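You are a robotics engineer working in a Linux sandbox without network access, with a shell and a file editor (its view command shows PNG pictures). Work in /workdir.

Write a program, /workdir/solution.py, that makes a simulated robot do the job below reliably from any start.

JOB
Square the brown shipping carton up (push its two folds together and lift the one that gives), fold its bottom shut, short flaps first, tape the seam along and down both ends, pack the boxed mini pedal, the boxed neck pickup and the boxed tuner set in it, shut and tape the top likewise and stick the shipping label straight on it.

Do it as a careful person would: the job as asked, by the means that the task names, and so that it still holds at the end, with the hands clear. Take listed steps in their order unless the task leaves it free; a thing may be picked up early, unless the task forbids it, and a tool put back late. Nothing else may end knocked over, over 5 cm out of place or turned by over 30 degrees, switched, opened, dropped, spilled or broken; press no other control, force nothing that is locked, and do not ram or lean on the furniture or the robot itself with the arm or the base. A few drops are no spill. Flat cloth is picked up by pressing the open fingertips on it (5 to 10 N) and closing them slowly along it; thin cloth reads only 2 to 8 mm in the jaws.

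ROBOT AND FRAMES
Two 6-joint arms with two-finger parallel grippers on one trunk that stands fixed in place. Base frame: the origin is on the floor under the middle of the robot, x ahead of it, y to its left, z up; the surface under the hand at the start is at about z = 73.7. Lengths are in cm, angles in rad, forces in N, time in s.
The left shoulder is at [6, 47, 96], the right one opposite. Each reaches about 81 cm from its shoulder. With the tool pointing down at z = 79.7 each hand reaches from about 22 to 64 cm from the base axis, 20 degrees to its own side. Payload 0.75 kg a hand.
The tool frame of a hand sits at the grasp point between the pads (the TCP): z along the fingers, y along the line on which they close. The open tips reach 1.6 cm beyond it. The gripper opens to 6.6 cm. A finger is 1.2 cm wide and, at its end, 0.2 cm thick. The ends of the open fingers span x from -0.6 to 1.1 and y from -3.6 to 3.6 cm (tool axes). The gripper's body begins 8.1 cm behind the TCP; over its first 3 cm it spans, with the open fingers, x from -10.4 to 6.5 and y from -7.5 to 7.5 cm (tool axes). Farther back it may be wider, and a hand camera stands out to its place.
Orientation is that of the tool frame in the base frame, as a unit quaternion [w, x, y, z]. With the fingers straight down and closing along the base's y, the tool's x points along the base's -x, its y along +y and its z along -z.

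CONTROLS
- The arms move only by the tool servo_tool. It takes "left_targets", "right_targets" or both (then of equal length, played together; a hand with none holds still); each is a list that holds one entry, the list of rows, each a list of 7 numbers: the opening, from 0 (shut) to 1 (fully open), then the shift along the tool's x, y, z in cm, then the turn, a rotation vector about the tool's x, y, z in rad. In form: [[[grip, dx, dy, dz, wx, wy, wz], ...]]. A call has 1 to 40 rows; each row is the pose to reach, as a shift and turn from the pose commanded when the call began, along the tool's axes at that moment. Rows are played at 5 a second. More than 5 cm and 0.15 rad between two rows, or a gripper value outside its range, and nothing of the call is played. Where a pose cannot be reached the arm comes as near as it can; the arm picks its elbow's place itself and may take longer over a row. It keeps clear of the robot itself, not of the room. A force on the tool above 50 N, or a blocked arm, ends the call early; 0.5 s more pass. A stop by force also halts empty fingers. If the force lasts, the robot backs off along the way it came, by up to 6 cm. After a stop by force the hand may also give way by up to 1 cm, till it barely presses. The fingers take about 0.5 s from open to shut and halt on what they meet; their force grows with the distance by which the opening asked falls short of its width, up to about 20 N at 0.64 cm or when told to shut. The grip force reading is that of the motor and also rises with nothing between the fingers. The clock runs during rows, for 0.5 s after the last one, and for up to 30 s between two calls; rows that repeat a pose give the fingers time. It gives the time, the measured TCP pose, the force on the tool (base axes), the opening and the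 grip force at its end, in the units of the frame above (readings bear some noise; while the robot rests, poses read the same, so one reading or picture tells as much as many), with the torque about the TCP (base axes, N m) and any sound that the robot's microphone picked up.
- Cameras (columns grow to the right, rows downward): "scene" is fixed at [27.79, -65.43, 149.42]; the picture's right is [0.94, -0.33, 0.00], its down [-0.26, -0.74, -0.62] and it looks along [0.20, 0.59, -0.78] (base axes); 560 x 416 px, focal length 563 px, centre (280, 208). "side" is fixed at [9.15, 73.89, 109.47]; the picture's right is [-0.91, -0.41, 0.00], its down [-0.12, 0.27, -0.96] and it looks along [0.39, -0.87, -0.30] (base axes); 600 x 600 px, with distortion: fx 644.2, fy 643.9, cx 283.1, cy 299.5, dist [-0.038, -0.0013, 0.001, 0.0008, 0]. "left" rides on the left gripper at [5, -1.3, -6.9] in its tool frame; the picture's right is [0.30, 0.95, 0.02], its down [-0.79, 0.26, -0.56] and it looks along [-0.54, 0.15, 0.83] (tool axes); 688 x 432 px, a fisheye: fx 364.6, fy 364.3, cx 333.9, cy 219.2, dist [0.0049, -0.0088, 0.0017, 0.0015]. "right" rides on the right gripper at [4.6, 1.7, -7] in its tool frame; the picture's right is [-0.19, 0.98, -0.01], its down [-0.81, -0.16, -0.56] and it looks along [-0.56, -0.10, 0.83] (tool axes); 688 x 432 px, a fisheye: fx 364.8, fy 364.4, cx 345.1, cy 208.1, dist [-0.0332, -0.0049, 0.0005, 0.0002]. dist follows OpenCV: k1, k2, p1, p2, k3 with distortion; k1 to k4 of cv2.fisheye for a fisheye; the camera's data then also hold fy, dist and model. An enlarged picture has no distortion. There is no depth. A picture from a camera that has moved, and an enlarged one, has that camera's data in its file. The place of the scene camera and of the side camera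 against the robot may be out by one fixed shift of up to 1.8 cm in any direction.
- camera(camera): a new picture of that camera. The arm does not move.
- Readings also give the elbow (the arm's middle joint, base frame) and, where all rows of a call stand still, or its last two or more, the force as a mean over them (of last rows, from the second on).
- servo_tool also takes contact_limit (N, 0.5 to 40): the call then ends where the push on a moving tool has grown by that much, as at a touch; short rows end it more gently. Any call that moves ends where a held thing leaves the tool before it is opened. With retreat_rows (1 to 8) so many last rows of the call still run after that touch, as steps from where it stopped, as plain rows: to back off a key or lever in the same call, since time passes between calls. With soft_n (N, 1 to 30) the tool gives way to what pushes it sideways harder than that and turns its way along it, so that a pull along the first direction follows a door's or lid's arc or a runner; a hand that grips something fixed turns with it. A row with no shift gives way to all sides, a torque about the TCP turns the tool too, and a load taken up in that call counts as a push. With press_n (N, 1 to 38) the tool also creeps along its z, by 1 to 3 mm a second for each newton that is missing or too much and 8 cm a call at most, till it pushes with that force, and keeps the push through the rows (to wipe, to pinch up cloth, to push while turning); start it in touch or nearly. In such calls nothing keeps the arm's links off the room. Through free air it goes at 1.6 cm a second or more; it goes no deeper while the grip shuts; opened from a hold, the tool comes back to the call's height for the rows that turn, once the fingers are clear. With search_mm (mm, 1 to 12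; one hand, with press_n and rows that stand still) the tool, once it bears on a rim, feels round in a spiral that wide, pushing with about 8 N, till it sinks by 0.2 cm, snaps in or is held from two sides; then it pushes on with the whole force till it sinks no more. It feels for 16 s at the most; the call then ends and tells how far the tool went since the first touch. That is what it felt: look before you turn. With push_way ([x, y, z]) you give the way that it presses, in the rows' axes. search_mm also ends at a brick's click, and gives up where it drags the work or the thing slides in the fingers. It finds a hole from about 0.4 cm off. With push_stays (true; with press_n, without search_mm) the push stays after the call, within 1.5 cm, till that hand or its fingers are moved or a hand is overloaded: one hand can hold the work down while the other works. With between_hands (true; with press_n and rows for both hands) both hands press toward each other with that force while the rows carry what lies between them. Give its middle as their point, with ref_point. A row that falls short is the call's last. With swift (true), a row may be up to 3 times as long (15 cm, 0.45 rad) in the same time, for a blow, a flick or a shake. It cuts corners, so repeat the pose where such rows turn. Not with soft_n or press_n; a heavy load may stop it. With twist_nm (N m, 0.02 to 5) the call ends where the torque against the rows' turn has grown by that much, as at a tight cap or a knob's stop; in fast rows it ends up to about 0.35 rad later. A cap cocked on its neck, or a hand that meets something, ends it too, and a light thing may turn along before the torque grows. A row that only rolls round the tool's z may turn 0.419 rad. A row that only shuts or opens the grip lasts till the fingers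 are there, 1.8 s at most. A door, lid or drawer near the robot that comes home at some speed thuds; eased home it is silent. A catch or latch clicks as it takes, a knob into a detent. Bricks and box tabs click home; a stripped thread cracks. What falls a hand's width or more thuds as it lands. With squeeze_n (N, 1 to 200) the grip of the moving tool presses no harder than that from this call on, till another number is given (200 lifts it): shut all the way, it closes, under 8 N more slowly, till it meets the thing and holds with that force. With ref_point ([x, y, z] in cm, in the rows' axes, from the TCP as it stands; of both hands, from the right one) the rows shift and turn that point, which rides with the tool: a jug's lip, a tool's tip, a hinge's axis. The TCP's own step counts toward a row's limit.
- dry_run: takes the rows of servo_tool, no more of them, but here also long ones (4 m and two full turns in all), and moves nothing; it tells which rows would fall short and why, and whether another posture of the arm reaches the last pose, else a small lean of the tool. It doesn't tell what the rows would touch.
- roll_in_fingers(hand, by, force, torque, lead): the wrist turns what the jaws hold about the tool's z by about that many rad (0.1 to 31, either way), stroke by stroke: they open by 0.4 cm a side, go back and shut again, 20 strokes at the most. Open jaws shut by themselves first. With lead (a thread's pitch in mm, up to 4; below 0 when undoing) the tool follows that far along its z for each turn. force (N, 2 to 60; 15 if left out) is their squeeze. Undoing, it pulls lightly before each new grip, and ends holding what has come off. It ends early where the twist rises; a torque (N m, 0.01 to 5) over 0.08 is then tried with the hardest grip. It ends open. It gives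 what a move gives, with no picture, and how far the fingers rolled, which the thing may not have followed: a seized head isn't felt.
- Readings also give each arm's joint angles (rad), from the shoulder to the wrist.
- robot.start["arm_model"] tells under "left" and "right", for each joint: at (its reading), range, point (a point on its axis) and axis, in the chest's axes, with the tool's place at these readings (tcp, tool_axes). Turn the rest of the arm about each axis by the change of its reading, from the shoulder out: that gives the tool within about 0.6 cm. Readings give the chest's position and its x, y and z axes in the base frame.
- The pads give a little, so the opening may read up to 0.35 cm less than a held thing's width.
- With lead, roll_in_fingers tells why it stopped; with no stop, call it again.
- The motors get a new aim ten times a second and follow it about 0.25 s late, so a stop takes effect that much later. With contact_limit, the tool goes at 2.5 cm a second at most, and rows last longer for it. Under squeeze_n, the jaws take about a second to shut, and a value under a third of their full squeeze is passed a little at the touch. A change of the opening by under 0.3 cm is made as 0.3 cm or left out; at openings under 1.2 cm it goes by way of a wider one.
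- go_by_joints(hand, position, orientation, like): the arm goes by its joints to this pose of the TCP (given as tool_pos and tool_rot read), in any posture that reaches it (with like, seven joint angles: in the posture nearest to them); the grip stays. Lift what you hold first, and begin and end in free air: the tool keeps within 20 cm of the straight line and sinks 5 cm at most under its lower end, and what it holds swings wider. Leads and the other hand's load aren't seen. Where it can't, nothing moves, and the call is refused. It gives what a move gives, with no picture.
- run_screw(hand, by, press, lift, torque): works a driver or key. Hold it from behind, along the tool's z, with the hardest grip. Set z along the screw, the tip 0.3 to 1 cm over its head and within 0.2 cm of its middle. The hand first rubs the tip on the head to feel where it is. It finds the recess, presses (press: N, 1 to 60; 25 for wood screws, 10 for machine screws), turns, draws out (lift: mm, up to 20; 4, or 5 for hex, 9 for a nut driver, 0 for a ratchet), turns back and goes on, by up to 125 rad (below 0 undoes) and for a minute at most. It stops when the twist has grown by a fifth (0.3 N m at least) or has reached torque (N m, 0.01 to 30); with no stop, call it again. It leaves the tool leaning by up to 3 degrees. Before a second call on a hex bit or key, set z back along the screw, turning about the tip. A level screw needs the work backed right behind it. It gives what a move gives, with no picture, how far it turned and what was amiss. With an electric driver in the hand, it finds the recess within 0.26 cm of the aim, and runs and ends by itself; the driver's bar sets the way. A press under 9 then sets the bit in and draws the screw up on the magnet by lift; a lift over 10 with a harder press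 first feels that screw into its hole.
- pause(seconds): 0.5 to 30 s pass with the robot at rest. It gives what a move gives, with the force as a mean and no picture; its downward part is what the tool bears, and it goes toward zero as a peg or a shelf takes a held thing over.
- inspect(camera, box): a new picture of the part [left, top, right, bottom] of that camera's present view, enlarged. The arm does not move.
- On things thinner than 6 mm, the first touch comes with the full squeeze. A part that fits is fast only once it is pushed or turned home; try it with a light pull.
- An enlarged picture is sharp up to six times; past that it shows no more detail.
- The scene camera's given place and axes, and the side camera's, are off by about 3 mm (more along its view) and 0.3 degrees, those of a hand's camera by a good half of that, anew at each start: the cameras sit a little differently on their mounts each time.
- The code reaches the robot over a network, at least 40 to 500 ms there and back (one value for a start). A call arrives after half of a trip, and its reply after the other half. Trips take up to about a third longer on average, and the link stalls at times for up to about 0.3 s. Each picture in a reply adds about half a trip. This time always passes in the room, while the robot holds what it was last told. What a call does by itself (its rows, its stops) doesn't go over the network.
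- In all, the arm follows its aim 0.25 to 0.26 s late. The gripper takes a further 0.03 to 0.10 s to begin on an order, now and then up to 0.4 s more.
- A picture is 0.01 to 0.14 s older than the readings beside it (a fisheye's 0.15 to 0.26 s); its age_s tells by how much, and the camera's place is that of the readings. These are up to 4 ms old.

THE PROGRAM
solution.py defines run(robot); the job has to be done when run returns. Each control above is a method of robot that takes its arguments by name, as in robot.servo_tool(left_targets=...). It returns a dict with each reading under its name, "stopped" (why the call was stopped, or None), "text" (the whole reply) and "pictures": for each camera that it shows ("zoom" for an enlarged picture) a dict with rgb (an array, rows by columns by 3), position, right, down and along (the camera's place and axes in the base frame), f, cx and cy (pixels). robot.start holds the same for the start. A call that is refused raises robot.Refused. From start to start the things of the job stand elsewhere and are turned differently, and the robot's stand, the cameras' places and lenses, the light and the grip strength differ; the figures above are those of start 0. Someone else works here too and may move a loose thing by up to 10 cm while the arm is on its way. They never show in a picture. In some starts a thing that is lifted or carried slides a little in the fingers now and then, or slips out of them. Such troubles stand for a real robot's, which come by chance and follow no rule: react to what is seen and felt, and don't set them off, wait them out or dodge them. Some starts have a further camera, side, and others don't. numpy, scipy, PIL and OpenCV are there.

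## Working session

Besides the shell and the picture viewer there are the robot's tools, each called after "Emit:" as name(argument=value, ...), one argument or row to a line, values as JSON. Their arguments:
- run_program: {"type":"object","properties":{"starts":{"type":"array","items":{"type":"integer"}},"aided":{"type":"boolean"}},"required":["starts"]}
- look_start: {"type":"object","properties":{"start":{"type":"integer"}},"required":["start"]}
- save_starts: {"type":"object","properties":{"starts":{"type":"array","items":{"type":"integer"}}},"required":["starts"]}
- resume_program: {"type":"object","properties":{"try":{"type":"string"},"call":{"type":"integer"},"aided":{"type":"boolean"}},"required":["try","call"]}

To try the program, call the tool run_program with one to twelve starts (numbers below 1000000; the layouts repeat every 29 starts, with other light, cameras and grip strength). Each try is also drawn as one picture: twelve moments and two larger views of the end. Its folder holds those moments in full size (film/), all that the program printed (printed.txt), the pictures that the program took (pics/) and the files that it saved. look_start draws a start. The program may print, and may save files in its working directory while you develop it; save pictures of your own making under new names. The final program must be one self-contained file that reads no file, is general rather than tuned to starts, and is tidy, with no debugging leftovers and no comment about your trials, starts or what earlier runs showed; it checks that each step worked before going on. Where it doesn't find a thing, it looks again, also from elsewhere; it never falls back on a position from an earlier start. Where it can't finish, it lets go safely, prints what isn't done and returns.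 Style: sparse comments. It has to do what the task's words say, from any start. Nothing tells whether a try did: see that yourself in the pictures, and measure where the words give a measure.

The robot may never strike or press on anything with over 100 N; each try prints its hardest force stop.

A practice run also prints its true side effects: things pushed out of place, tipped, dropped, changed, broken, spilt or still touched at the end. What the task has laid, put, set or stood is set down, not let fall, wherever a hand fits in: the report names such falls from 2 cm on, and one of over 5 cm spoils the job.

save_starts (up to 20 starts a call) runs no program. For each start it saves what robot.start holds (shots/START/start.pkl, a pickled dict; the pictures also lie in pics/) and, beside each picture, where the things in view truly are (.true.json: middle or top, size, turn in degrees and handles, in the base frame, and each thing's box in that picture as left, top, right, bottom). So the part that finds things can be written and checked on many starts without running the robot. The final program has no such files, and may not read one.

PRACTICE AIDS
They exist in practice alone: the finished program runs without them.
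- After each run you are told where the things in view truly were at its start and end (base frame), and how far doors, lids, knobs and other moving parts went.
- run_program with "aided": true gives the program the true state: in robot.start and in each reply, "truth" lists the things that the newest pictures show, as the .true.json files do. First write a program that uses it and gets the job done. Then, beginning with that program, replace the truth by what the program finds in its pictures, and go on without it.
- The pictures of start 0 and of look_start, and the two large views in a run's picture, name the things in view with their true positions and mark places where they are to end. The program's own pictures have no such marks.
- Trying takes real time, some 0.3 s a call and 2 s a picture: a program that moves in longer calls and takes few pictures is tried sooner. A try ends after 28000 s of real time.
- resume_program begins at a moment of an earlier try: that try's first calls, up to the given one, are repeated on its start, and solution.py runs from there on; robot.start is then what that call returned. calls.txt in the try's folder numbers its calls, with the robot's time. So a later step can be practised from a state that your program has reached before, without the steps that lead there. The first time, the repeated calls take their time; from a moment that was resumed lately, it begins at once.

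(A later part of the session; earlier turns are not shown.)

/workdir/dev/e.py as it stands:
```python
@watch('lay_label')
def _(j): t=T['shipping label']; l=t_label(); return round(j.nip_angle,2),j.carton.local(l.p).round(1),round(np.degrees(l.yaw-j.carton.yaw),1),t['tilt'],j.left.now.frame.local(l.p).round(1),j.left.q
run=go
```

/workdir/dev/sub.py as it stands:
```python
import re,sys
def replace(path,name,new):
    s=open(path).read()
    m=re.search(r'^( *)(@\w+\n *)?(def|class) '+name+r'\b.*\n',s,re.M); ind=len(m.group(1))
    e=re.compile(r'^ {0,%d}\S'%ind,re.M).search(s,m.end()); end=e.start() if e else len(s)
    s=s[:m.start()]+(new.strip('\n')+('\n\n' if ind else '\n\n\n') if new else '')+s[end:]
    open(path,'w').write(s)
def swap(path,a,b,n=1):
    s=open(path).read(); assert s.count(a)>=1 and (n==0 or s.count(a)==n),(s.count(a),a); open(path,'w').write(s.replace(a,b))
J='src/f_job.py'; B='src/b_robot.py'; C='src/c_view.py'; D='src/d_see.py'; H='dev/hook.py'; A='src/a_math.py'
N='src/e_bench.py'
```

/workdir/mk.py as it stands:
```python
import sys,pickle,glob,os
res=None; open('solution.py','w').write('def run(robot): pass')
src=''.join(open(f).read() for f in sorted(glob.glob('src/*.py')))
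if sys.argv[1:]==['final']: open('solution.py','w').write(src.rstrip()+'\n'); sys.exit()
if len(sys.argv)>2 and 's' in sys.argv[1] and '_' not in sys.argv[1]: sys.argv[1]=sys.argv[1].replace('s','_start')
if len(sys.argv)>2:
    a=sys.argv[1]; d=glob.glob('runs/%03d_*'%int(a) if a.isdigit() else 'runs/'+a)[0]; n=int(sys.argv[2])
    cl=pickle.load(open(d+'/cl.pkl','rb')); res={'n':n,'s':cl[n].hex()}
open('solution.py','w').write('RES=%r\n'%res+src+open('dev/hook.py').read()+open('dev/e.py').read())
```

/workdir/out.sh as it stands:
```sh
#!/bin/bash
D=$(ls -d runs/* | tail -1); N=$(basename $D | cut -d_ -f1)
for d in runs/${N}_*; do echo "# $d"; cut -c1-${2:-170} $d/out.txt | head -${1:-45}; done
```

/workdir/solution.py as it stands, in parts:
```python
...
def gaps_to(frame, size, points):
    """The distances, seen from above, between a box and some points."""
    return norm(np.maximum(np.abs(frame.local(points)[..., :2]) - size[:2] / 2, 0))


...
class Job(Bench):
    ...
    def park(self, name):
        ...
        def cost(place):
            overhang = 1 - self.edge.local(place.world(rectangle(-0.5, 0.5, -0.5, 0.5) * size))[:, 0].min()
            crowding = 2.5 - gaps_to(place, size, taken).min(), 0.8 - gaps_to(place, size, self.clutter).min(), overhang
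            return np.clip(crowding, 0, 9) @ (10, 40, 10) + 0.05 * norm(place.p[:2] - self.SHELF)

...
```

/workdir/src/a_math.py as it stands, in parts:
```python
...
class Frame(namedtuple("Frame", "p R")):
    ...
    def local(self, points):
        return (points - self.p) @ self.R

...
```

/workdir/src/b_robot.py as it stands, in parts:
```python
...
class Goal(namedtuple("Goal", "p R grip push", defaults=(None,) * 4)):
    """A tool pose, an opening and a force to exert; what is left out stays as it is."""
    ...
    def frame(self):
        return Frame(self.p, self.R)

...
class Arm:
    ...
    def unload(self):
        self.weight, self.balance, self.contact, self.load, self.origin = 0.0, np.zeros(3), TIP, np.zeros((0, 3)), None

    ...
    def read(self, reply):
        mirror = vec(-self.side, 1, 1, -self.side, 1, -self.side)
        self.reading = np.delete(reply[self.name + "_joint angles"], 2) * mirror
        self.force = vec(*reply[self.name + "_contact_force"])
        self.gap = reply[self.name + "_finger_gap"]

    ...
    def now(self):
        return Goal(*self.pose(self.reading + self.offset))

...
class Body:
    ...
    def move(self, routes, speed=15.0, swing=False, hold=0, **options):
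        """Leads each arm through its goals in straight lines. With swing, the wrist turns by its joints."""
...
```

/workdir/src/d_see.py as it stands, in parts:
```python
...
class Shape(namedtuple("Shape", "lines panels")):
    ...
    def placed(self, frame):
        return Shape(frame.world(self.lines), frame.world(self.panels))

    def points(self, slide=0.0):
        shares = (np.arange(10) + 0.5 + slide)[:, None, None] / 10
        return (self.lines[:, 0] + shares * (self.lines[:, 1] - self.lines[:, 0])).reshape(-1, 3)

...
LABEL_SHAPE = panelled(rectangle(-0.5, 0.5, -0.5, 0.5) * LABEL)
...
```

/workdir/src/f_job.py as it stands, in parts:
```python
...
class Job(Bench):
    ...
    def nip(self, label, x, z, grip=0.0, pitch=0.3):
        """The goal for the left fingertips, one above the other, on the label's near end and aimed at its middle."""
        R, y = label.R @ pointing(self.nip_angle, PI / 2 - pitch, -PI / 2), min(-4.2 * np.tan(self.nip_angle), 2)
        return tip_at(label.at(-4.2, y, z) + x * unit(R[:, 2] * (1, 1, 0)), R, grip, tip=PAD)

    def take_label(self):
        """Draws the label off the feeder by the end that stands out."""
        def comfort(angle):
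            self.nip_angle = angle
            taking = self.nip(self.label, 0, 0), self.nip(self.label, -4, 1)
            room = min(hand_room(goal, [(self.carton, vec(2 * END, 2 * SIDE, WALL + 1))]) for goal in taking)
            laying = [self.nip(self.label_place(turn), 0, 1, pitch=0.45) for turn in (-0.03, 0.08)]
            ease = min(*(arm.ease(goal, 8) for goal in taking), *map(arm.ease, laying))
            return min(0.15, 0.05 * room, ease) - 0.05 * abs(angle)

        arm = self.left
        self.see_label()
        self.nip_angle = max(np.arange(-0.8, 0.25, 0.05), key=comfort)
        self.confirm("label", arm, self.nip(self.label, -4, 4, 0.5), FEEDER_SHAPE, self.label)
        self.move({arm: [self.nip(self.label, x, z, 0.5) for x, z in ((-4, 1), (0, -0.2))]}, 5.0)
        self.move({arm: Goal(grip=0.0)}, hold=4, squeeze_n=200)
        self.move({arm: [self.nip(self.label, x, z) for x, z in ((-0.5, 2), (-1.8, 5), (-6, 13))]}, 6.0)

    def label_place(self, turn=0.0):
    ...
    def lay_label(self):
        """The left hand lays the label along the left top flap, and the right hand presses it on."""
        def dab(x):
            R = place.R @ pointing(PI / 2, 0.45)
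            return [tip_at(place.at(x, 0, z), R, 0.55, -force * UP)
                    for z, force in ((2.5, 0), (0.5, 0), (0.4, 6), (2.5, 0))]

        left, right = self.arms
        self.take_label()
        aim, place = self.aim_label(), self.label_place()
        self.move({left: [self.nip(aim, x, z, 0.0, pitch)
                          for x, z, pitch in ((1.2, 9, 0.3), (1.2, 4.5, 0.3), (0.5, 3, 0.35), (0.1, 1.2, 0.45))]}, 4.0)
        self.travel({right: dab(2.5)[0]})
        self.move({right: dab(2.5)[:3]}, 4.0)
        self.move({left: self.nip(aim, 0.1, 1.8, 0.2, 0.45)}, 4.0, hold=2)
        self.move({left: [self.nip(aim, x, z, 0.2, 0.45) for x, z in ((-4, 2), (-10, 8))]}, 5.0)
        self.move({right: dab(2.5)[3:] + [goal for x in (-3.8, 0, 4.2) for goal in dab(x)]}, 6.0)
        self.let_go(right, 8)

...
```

Emit:
resume_program(
  try="151_start82",
  call=539,
  aided=true,
)

```text
start 82: the program ran to its end; ended at 1171 s after 34 calls; force stops 0; side effects: none; picture: runs/155_start82/film.png
truly, at the start (base frame, cm): brown shipping carton middle [39.0, -17.4, 73.4], turned -83.0 degrees; boxed mini pedal middle [34.2, 12.3, 75.3], turned 104.0 degrees; brown shipping carton inside top [34.6, -18.0, 82.0], turned -83.0 degrees; boxed neck pickup middle [36.3, -0.4, 75.0], turned 0.0 degrees; boxed tuner set middle [43.8, 14.0, 75.1], turned -92.0 degrees; shipping label middle [58.1, 8.6, 80.7], turned -82.0 degrees; brown shipping carton front bottom flap middle [29.7, -18.6, 73.4], turned to 0.0 degrees (shut 90.0, open 0.0); brown shipping carton left bottom flap middle [29.6, -15.1, 74.1], turned to 0.0 degrees (shut 90.0, open 0.0); brown shipping carton left wall middle [38.6, -14.0, 74.1], turned to 2.0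 degrees (shut 90.0, open 0.0); brown shipping carton back bottom flap middle [31.9, -35.5, 74.4], turned to 0.0 degrees (shut 90.0, open 0.0); brown shipping carton back wall middle [41.2, -34.3, 74.4], turned to 178.0 degrees (shut 90.0, open 0.0); brown shipping carton right bottom flap middle [32.7, -38.9, 73.7], turned to -0.0 degrees (shut 90.0, open 0.0); brown shipping carton left top flap middle [47.5, -12.8, 74.1], turned to 0.0 degrees (shut 90.0, open 0.0); brown shipping carton right wall middle [41.6, -37.8, 73.7], turned to 2.0 degrees (shut 90.0, open 0.0); brown shipping carton front top flap middle [48.3, -16.2, 73.4], turned to 0.0 degrees (shut 90.0, open 0.0); brown shipping carton back top flap middle [50.5, -33.1, 74.4], turned to 0.0 degrees (shut 90.0, open 0.0)
truly, at the end (base frame, cm): brown shipping carton middle [38.3, -14.7, 78.4], turned 154.0 degrees; boxed mini pedal middle [43.1, -4.0, 75.6], turned -116.0 degrees; brown shipping carton inside top [42.1, -6.9, 74.0], turned 154.0 degrees; boxed neck pickup middle [39.2, -12.0, 75.7], turned -26.0 degrees; boxed tuner set middle [43.0, -4.8, 79.6], turned -116.0 degrees; shipping label middle [43.7, -3.1, 83.7], turned -116.0 degrees; power lead middle [35.8, 30.7, 73.5]; patch lead middle [39.2, 39.7, 73.6]; brown shipping carton front top flap middle [40.2, -10.8, 83.5], turned to 90.2 degrees (shut 90.0, open 0.0); power plug middle [44.4, 25.9, 73.8], turned -95.0 degrees; power plug middle [46.0, 28.4, 73.8], turned -123.0 degrees; patch plug middle [48.2, 34.3, 73.9], turned -102.0 degrees; patch plug middle [49.9, 40.9, 73.9], turned -99.0 degrees; brown shipping carton left top flap middle [48.8, -10.4, 83.1], turned to 90.0 degrees (shut 90.0, open 0.0); brown shipping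 carton right top flap middle [34.9, -3.1, 83.1], turned to 90.0 degrees (shut 90.0, open 0.0); power plug middle [48.8, 48.7, 73.7], turned -96.0 degrees
truly, parts that move: brown shipping carton front bottom flap turns from 90 (shut) to 0 (open) degrees: 0 at the start, 0 to 90.3 on the way, 90 at the end; brown shipping carton left bottom flap turns from 90 (shut) to 0 (open) degrees: 0 at the start, 0 to 149 on the way, 89.7 at the end; brown shipping carton left wall turns from 90 (shut) to 0 (open) degrees: 2 at the start, 2 to 135 on the way, 87.8 at the end; brown shipping carton back bottom flap turns from 90 (shut) to 0 (open) degrees: 0 at the start, 0 to 90.3 on the way, 90 at the end; brown shipping carton back wall turns from 90 (shut) to 0 (open) degrees: 178 at the start, 45 to 178 on the way, 92.2 at the end; brown shipping carton right bottom flap turns from 90 (shut) to 0 (open) degrees: -0 at the start, -0 to 148.5 on the way, 89.7 at the end; brown shipping carton left top flap turns from 90 (shut) to 0 (open) degrees: 0 at the start, 0 to 148.4 on the way, 90 at the end; brown shipping carton right wall turns from 90 (shut) to 0 (open) degrees: 2 at the start, 2 to 135 on the way, 87.8 at the end
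```

```bash
cd /workdir && ./out.sh 70 140; python3 mk.py 151s53 605
```

```text
# runs/155_start82
 w lay_label 540 0.0 [ 7.4 21.   7.7] 34.8 0 [-4.7 -0.1 19.1] [-0.64  0.45  1.27  0.    1.1  -0.  ]
 see label 541 [0.48] [ 0.1 -0.2 -0.3] -0.1
 w lay_label 542 -0.65 [ 7.4 21.   7.7] 34.8 0 [-4.3 -0.1 21.1] [-0.64  0.44  1.21  0.    1.18 -0.  ]
 w lay_label 544 -0.65 [ 7.4 21.   7.7] 34.8 0 [-1.1  1.  10.8] [-0.76  0.62  2.03  2.81  0.79  1.74]
 confirm [0.4] [-0.1  0.1  0.2] -0.1
 w lay_label 546 -0.65 [ 7.4 21.   7.7] 34.8 0 [-1.  -1.7  5.6] [-0.74  0.8   1.83  2.83  0.78  1.73]
 w lay_label 547 -0.65 [ 7.6 21.   8.2] 35.8 0 [-1.3 -1.3  5.6] [-0.74  0.8   1.83  2.83  0.78  1.73]
 w lay_label 548 -0.65 [ 0.7 21.5 18.1] 33.8 29 [-1.   1.1  5.6] [-0.77  0.32  2.12  2.69  0.61  1.87]
 w lay_label 549 -0.65 [ 0.6 21.4 18. ] 33.8 31 [-1.   1.2  5.6] [-0.77  0.32  2.12  2.69  0.61  1.87]
 see unmoved True 0.37 0.33
 w lay_label 551 -0.65 [ 0.6 21.6 20.7] 33.8 26 [-1.1  0.9  5.7] [-0.77  0.26  2.1   2.64  0.54  1.93]
 w lay_label 553 -0.65 [-0.1  4.3 16.9] -1.2 38 [-0.8  1.7  5.5] [-0.83  0.46  1.91 -2.59  0.56  1.18]
 w lay_label 554 -0.65 [ 0.3  4.2 17.3] -0.2 31 [-1.   1.2  5.7] [-0.83  0.46  1.91 -2.59  0.56  1.18]
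 w lay_label 556 -0.65 [ 0.3  4.2 17.3] -0.2 31 [-1.   1.2  5.7] [-0.83  0.46  1.91 -2.59  0.56  1.18]
 held [0.48] [-0.4  0.2 -0.2] [-0.05  0.    0.  ]
 aim [-0.2 -0. ] [ 0.3  4.2 17.3] [-0.1  3.6 10.5]
 w lay_label 558 -0.65 [ 0.   3.9 11.9] 0.8 10 [-1.  -1.7  5.5] [-0.85  0.58  1.91 -2.68  0.5   1.27]
 w lay_label 559 -0.65 [ 0.   3.9 11.8] 0.8 7 [-1.1 -1.8  5.5] [-0.85  0.58  1.91 -2.68  0.5   1.27]
 w lay_label 560 -0.65 [ 0.   3.9 11.8] 0.8 7 [-1.  -1.8  5.5] [-0.85  0.58  1.91 -2.68  0.5   1.27]
 w lay_label 561 -0.65 [-0.   4.  11.6] 0.8 7 [-1.  -1.2  5.6] [-0.85  0.56  1.91 -2.67  0.49  1.25]
 w lay_label 562 -0.65 [-0.2  4.  11.2] 0.8 7 [-1.3  0.5 17.6] [-0.77  0.19  2.29 -2.53  0.52  1.17]
 w lay_label 563 -0.65 [-0.2  4.  10.7] 0.8 0 [-1.2  0.8 17.8] [-0.77  0.19  2.29 -2.53  0.52  1.17]
 w lay_label 564 -0.65 [-0.2  4.  10.7] 0.8 0 [-1.2  0.8 17.8] [-0.77  0.19  2.29 -2.53  0.52  1.17]
 w lay_label 565 -0.65 [-0.2  4.  10.7] 0.8 0 [-1.2  0.8 17.8] [-0.77  0.19  2.29 -2.53  0.52  1.17]
 see up 572 [0.33] [42.  -6.8] -0.47 [90. 90. 90. 90.] -2.5 ([90, 90, 90, 90], '[ 0.1 -0.   0. ] -0.2')
== mark sticking the label on 572 t 1165.0
 labelled [0.48]
label [ 0.03  4.09 10.68] 0.5
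```

Emit:
resume_program(
  try="151_start53",
  call=605,
  aided=true,
)

```text
start 53: the program ran to its end; ended at 1215 s after 34 calls; force stops 0; side effects: none; picture: runs/156_start53/film.png
truly, at the start (base frame, cm): brown shipping carton middle [39.0, -17.5, 73.4], turned -83.0 degrees; boxed mini pedal middle [34.2, 12.3, 75.3], turned 104.0 degrees; brown shipping carton inside top [34.6, -18.0, 82.0], turned -83.0 degrees; boxed neck pickup middle [36.3, -0.5, 75.0], turned 0.0 degrees; boxed tuner set middle [43.8, 14.0, 75.1], turned -92.0 degrees; shipping label middle [58.1, 8.6, 80.7], turned -82.0 degrees; brown shipping carton back wall middle [41.2, -34.3, 74.4], turned to 178.0 degrees (shut 90.0, open 0.0); brown shipping carton back top flap middle [50.5, -33.1, 74.4], turned to 0.0 degrees (shut 90.0, open 0.0); brown shipping carton left wall middle [38.6, -14.0, 74.1], turned to 2.0 degrees (shut 90.0, open 0.0); brown shipping carton front top flap middle [48.3, -16.3, 73.4], turned to 0.0 degrees (shut 90.0, open 0.0); brown shipping carton right wall middle [41.6, -37.8, 73.7], turned to 2.0 degrees (shut 90.0, open 0.0); brown shipping carton left top flap middle [47.5, -12.8, 74.1], turned to 0.0 degrees (shut 90.0, open 0.0); brown shipping carton back bottom flap middle [31.9, -35.5, 74.4], turned to 0.0 degrees (shut 90.0, open 0.0); brown shipping carton right top flap middle [50.5, -36.6, 73.7], turned to -0.0 degrees (shut 90.0, open 0.0); brown shipping carton front bottom flap middle [29.7, -18.6, 73.4], turned to 0.0 degrees (shut 90.0, open 0.0); brown shipping carton left bottom flap middle [29.6, -15.1, 74.1], turned to 0.0 degrees (shut 90.0, open 0.0)
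truly, at the end (base frame, cm): brown shipping carton middle [37.9, -14.2, 78.4], turned 154.0 degrees; shipping label middle [43.4, -2.5, 83.8], turned -113.0 degrees; power lead middle [35.8, 30.7, 73.5]; patch lead middle [39.2, 39.7, 73.6]; brown shipping carton front top flap middle [39.8, -10.3, 83.5], turned to 90.2 degrees (shut 90.0, open 0.0); power plug middle [44.4, 25.9, 73.8], turned -95.0 degrees; power plug middle [46.0, 28.4, 73.8], turned -122.0 degrees; patch plug middle [48.3, 34.4, 73.9], turned -102.0 degrees; brown shipping carton left top flap middle [48.5, -9.9, 83.1], turned to 90.0 degrees (shut 90.0, open 0.0); brown shipping carton right top flap middle [34.5, -2.7, 83.1], turned to 90.0 degrees (shut 90.0, open 0.0); power plug middle [48.8, 48.7, 73.7], turned -96.0 degrees; brown shipping carton back top flap middle [43.1, -2.2, 83.5], turned to 90.3 degrees (shut 90.0, open 0.0); red tape gun middle [44.6, -59.9, 76.1], turned 57.0 degrees; brown shipping carton left wall middle [52.4, -11.6, 78.4], turned to 87.8 degrees (shut 90.0, open 0.0); brown shipping carton right wall middle [30.5, -0.9, 78.4], turned to 87.8 degrees (shut 90.0, open 0.0); brown shipping carton back wall middle [45.0, 1.7, 78.4], turned to 92.2 degrees (shut 90.0, open 0.0)
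truly, parts that move: brown shipping carton back wall turns from 90 (shut) to 0 (open) degrees: 178 at the start, 92.2 to 178 on the way, 92.2 at the end; brown shipping carton back top flap turns from 90 (shut) to 0 (open) degrees: 0 at the start, 0 to 90.3 on the way, 90.3 at the end; brown shipping carton left wall turns from 90 (shut) to 0 (open) degrees: 2 at the start, 2 to 87.8 on the way, 87.8 at the end; brown shipping carton front top flap turns from 90 (shut) to 0 (open) degrees: 0 at the start, 0 to 90.3 on the way, 90.2 at the end; brown shipping carton right wall turns from 90 (shut) to 0 (open) degrees: 2 at the start, 2 to 87.8 on the way, 87.8 at the end; brown shipping carton left top flap turns from 90 (shut) to 0 (open) degrees: 0 at the start, 0 to 90 on the way, 90 at the end; brown shipping carton back bottom flap turns from 90 (shut) to 0 (open) degrees: 0 at the start, 0 to 90 on the way, 90 at the end; brown shipping carton right top flap turns from 90 (shut) to 0 (open) degrees: -0 at the start, -0 to 90 on the way, 90 at the end
```

```bash
cd /workdir && ./out.sh 70 140
```

```text
# runs/156_start53
 w lay_label 606 0.0 [ 8.4 20.8  7.4] 33.1 0 [-4.7  0.1 19.5] [-0.64  0.45  1.26  0.    1.12 -0.  ]
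 see label 607 [0.49] [ 0.1 -0.2 -0. ] -0.2
 w lay_label 608 -0.65 [ 8.4 20.8  7.4] 33.1 0 [-4.4  0.  20.2] [-0.64  0.44  1.23  0.    1.14 -0.  ]
 w lay_label 610 -0.65 [ 8.4 20.8  7.4] 33.1 0 [-1.   1.4 10.8] [-0.76  0.61  2.03  2.81  0.79  1.73]
 confirm [0.42] [-0.2  0.   0.2] -0.1
 w lay_label 612 -0.65 [ 8.4 20.8  7.4] 33.1 0 [-1.  -1.4  5.7] [-0.73  0.79  1.83  2.84  0.77  1.73]
 w lay_label 613 -0.65 [ 8.5 20.8  7.7] 33.1 0 [-1.1 -1.1  5.7] [-0.73  0.79  1.83  2.84  0.77  1.73]
 w lay_label 614 -0.65 [ 1.9 21.2 17.9] 32.1 29 [-0.8  1.1  5.9] [-0.77  0.32  2.12  2.7   0.6   1.87]
 w lay_label 615 -0.65 [ 1.8 21.2 17.8] 32.1 30 [-0.7  1.3  5.9] [-0.77  0.32  2.12  2.7   0.6   1.87]
 see unmoved True 0.39 0.29
 w lay_label 617 -0.65 [ 1.8 21.3 20.3] 30.1 28 [-0.8  1.2  5.9] [-0.77  0.25  2.1   2.64  0.53  1.93]
 w lay_label 619 -0.65 [ 0.   4.7 16. ] -7.9 46 [-1.2  2.5  5.4] [-0.85  0.44  1.94 -2.69  0.54  1.25]
 w lay_label 620 -0.65 [ 0.2  4.5 16.3] -7.9 42 [-1.2  2.1  5.6] [-0.85  0.44  1.94 -2.69  0.54  1.25]
 w lay_label 622 -0.65 [ 0.2  4.6 16.3] -8.9 44 [-1.3  2.1  5.5] [-0.85  0.44  1.94 -2.69  0.54  1.25]
 held [0.3] [-0.2  0.9 -0.1] [-0.14 -0.02  0.15]
 aim [-0.2  0.2] [ 0.2  4.6 16.3] [-0.1  4.1 10.5]
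 w lay_label 624 -0.65 [ 0.1  4.4 11.4] 2.1 3 [-1.  -1.6  5.6] [-0.85  0.56  1.94 -2.7   0.51  1.28]
 w lay_label 625 -0.65 [-0.   4.3 11.4] 2.1 0 [-0.9 -1.7  5.5] [-0.85  0.56  1.94 -2.7   0.51  1.28]
 w lay_label 626 -0.65 [-0.   4.3 11.4] 2.1 0 [-0.9 -1.7  5.5] [-0.85  0.56  1.94 -2.7   0.51  1.28]
 w lay_label 627 -0.65 [-0.1  4.4 11.3] 2.1 0 [-0.9 -1.1  5.6] [-0.85  0.54  1.94 -2.69  0.5   1.27]
 w lay_label 628 -0.65 [-0.2  4.5 10.5] 2.1 0 [-0.9  1.  17.7] [-0.77  0.16  2.32 -2.54  0.51  1.17]
 w lay_label 629 -0.65 [-0.2  4.5 10.5] 2.1 0 [-0.9  1.  17.7] [-0.77  0.16  2.32 -2.54  0.51  1.17]
 w lay_label 630 -0.65 [-0.2  4.5 10.5] 2.1 0 [-0.9  1.  17.7] [-0.77  0.16  2.32 -2.54  0.51  1.17]
 w lay_label 631 -0.65 [-0.2  4.5 10.5] 2.1 0 [-0.9  1.  17.7] [-0.77  0.16  2.32 -2.54  0.51  1.17]
 see up 638 [0.35] [41.6 -6.4] -0.46 [90. 90. 90. 90.] -2.3 ([90, 90, 90, 90], '[ 0.2 -0.1  0. ] -0.2')
== mark sticking the label on 638 t 1209.9
 labelled [0.51]
label [ 0.11  4.23 10.54] 3.0
```

```bash
cd /workdir && python3 - <<'E'
exec(open('dev/sub.py').read())
swap(J,'''        self.move({arm: Goal(grip=0.0)}, hold=4, squeeze_n=200)
        self.move({arm: [self.nip(self.label, x, z) for''','''        self.move({arm: Goal(grip=0.0)}, hold=4, squeeze_n=200)
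        arm.load = arm.now.frame.local(LABEL_SHAPE.placed(self.label).points())
        self.move({arm: [self.nip(self.label, x, z) for''')
swap(J,'''        self.move({left: self.nip(aim, 0.1, 1.8, 0.2, 0.45)}, 4.0, hold=2)
''','''        left.unload()
        self.move({left: self.nip(aim, 0.1, 1.8, 0.2, 0.45)}, 4.0, hold=2)
''')
E
python3 mk.py 151s53 605
```

```text
(no output)
```

Emit:
resume_program(
  try="151_start53",
  call=605,
  aided=true,
)

```text
start 53: the program ran to its end; ended at 1217 s after 34 calls; force stops 0; side effects: none; picture: runs/157_start53/film.png
truly, at the start (base frame, cm): brown shipping carton middle [39.0, -17.5, 73.4], turned -83.0 degrees; boxed mini pedal middle [34.2, 12.3, 75.3], turned 104.0 degrees; brown shipping carton inside top [34.6, -18.0, 82.0], turned -83.0 degrees; boxed neck pickup middle [36.3, -0.5, 75.0], turned 0.0 degrees; boxed tuner set middle [43.8, 14.0, 75.1], turned -92.0 degrees; shipping label middle [58.1, 8.6, 80.7], turned -82.0 degrees; brown shipping carton back wall middle [41.2, -34.3, 74.4], turned to 178.0 degrees (shut 90.0, open 0.0); brown shipping carton back top flap middle [50.5, -33.1, 74.4], turned to 0.0 degrees (shut 90.0, open 0.0); brown shipping carton left wall middle [38.6, -14.0, 74.1], turned to 2.0 degrees (shut 90.0, open 0.0); brown shipping carton front top flap middle [48.3, -16.3, 73.4], turned to 0.0 degrees (shut 90.0, open 0.0); brown shipping carton right wall middle [41.6, -37.8, 73.7], turned to 2.0 degrees (shut 90.0, open 0.0); brown shipping carton left top flap middle [47.5, -12.8, 74.1], turned to 0.0 degrees (shut 90.0, open 0.0); brown shipping carton back bottom flap middle [31.9, -35.5, 74.4], turned to 0.0 degrees (shut 90.0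, open 0.0); brown shipping carton right top flap middle [50.5, -36.6, 73.7], turned to -0.0 degrees (shut 90.0, open 0.0); brown shipping carton front bottom flap middle [29.7, -18.6, 73.4], turned to 0.0 degrees (shut 90.0, open 0.0); brown shipping carton left bottom flap middle [29.6, -15.1, 74.1], turned to 0.0 degrees (shut 90.0, open 0.0)
truly, at the end (base frame, cm): brown shipping carton middle [37.9, -14.1, 78.4], turned 154.0 degrees; shipping label middle [43.3, -2.7, 83.7], turned -113.0 degrees; power lead middle [35.8, 30.7, 73.5]; patch lead middle [39.2, 39.7, 73.6]; brown shipping carton front top flap middle [39.8, -10.3, 83.5], turned to 90.2 degrees (shut 90.0, open 0.0); power plug middle [44.4, 25.9, 73.8], turned -95.0 degrees; power plug middle [46.0, 28.4, 73.8], turned -122.0 degrees; patch plug middle [48.3, 34.4, 73.9], turned -102.0 degrees; brown shipping carton left top flap middle [48.5, -9.9, 83.1], turned to 90.0 degrees (shut 90.0, open 0.0); brown shipping carton right top flap middle [34.5, -2.6, 83.1], turned to 90.0 degrees (shut 90.0, open 0.0); power plug middle [48.8, 48.7, 73.7], turned -96.0 degrees; brown shipping carton back top flap middle [43.1, -2.2, 83.5], turned to 90.3 degrees (shut 90.0, open 0.0); red tape gun middle [44.6, -59.9, 76.1], turned 57.0 degrees; brown shipping carton left wall middle [52.4, -11.6, 78.4], turned to 87.8 degrees (shut 90.0, open 0.0); brown shipping carton right wall middle [30.6, -0.8, 78.4], turned to 87.8 degrees (shut 90.0, open 0.0); brown shipping carton back wall middle [45.0, 1.7, 78.4], turned to 92.2 degrees (shut 90.0, open 0.0)
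truly, parts that move: brown shipping carton back wall turns from 90 (shut) to 0 (open) degrees: 178 at the start, 92.2 to 178 on the way, 92.2 at the end; brown shipping carton back top flap turns from 90 (shut) to 0 (open) degrees: 0 at the start, 0 to 90.3 on the way, 90.3 at the end; brown shipping carton left wall turns from 90 (shut) to 0 (open) degrees: 2 at the start, 2 to 87.8 on the way, 87.8 at the end; brown shipping carton front top flap turns from 90 (shut) to 0 (open) degrees: 0 at the start, 0 to 90.3 on the way, 90.2 at the end; brown shipping carton right wall turns from 90 (shut) to 0 (open) degrees: 2 at the start, 2 to 87.8 on the way, 87.8 at the end; brown shipping carton left top flap turns from 90 (shut) to 0 (open) degrees: 0 at the start, 0 to 90 on the way, 90 at the end; brown shipping carton back bottom flap turns from 90 (shut) to 0 (open) degrees: 0 at the start, 0 to 90 on the way, 90 at the end; brown shipping carton right top flap turns from 90 (shut) to 0 (open) degrees: -0 at the start, -0 to 90 on the way, 90 at the end
```

```bash
cd /workdir && ./out.sh 70 140 | sed -n '9,18p;25,40p'
```

```text
 w lay_label 614 -0.65 [ 1.8 21.3 17.9] 32.1 29 [-0.8  1.2  5.9] [-0.77  0.32  2.12  2.7   0.6   1.87]
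 w lay_label 615 -0.65 [ 1.8 21.3 17.8] 32.1 30 [-0.8  1.3  5.8] [-0.77  0.32  2.12  2.7   0.6   1.87]
 see unmoved True 0.39 0.28
 w lay_label 617 -0.65 [ 1.8 21.  27.2] 31.1 26 [-0.8  1.   5.8] [-0.77  0.11  2.03  2.36  0.35  2.24]
 w lay_label 619 -0.65 [ 0.3  4.2 16.6] -1.9 35 [-0.7  1.8  5.8] [-0.85  0.44  1.94 -2.69  0.54  1.25]
 w lay_label 620 -0.65 [ 0.5  4.  16.8] -1.9 32 [-0.8  1.4  5.9] [-0.85  0.44  1.94 -2.69  0.54  1.25]
 w lay_label 622 -0.65 [ 0.5  4.  16.8] -1.9 31 [-0.8  1.4  5.9] [-0.85  0.44  1.94 -2.69  0.54  1.25]
 held [0.48] [-0.2  0.3 -0.1] [-0.06  0.02  0.01]
 aim [-0.2  0.2] [ 0.5  4.  16.8] [-0.1  3.9 10.5]
 w lay_label 624 -0.65 [-0.   4.1 11.5] 2.1 4 [-1.  -1.7  5.6] [-0.88  0.56  1.94 -2.81  0.5   1.36]
 w lay_label 631 -0.65 [-0.2  4.3 10.4] 2.1 0 [-1.   1.  17.8] [-0.82  0.16  2.33 -2.69  0.49  1.27]
 see up 638 [0.37] [41.6 -6.4] -0.46 [90. 90. 90. 90.] -2.3 ([90, 90, 90, 90], '[ 0.2 -0.2  0. ] -0.0')
== mark sticking the label on 638 t 1211.5
 labelled [0.51]
label [ 0.1   3.96 10.44] 3.4
```

```bash
cd /workdir && python3 - <<'E'
exec(open('dev/sub.py').read())
swap(J,'''            crowding = 2.5 - gaps_to(place, size, taken).min(), 0.8 - gaps_to(place, size, self.clutter).min(), overhang
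''','''            gaps = [gaps_to(place, size, points).min(initial=9) for points in (taken, self.clutter)]
            crowding = 2.5 - gaps[0], 0.8 - gaps[1], overhang
''')
E
echo 'run=go' > dev/e.py; python3 mk.py final; python3 -m pyflakes solution.py 2>&1 | head; python3 -c "import solution"; awk 'length>120' solution.py | wc -l; wc -l solution.py; cp solution.py old/solution_158.py
```

```text
python3.13: No module named pyflakes
0
1958 solution.py
```

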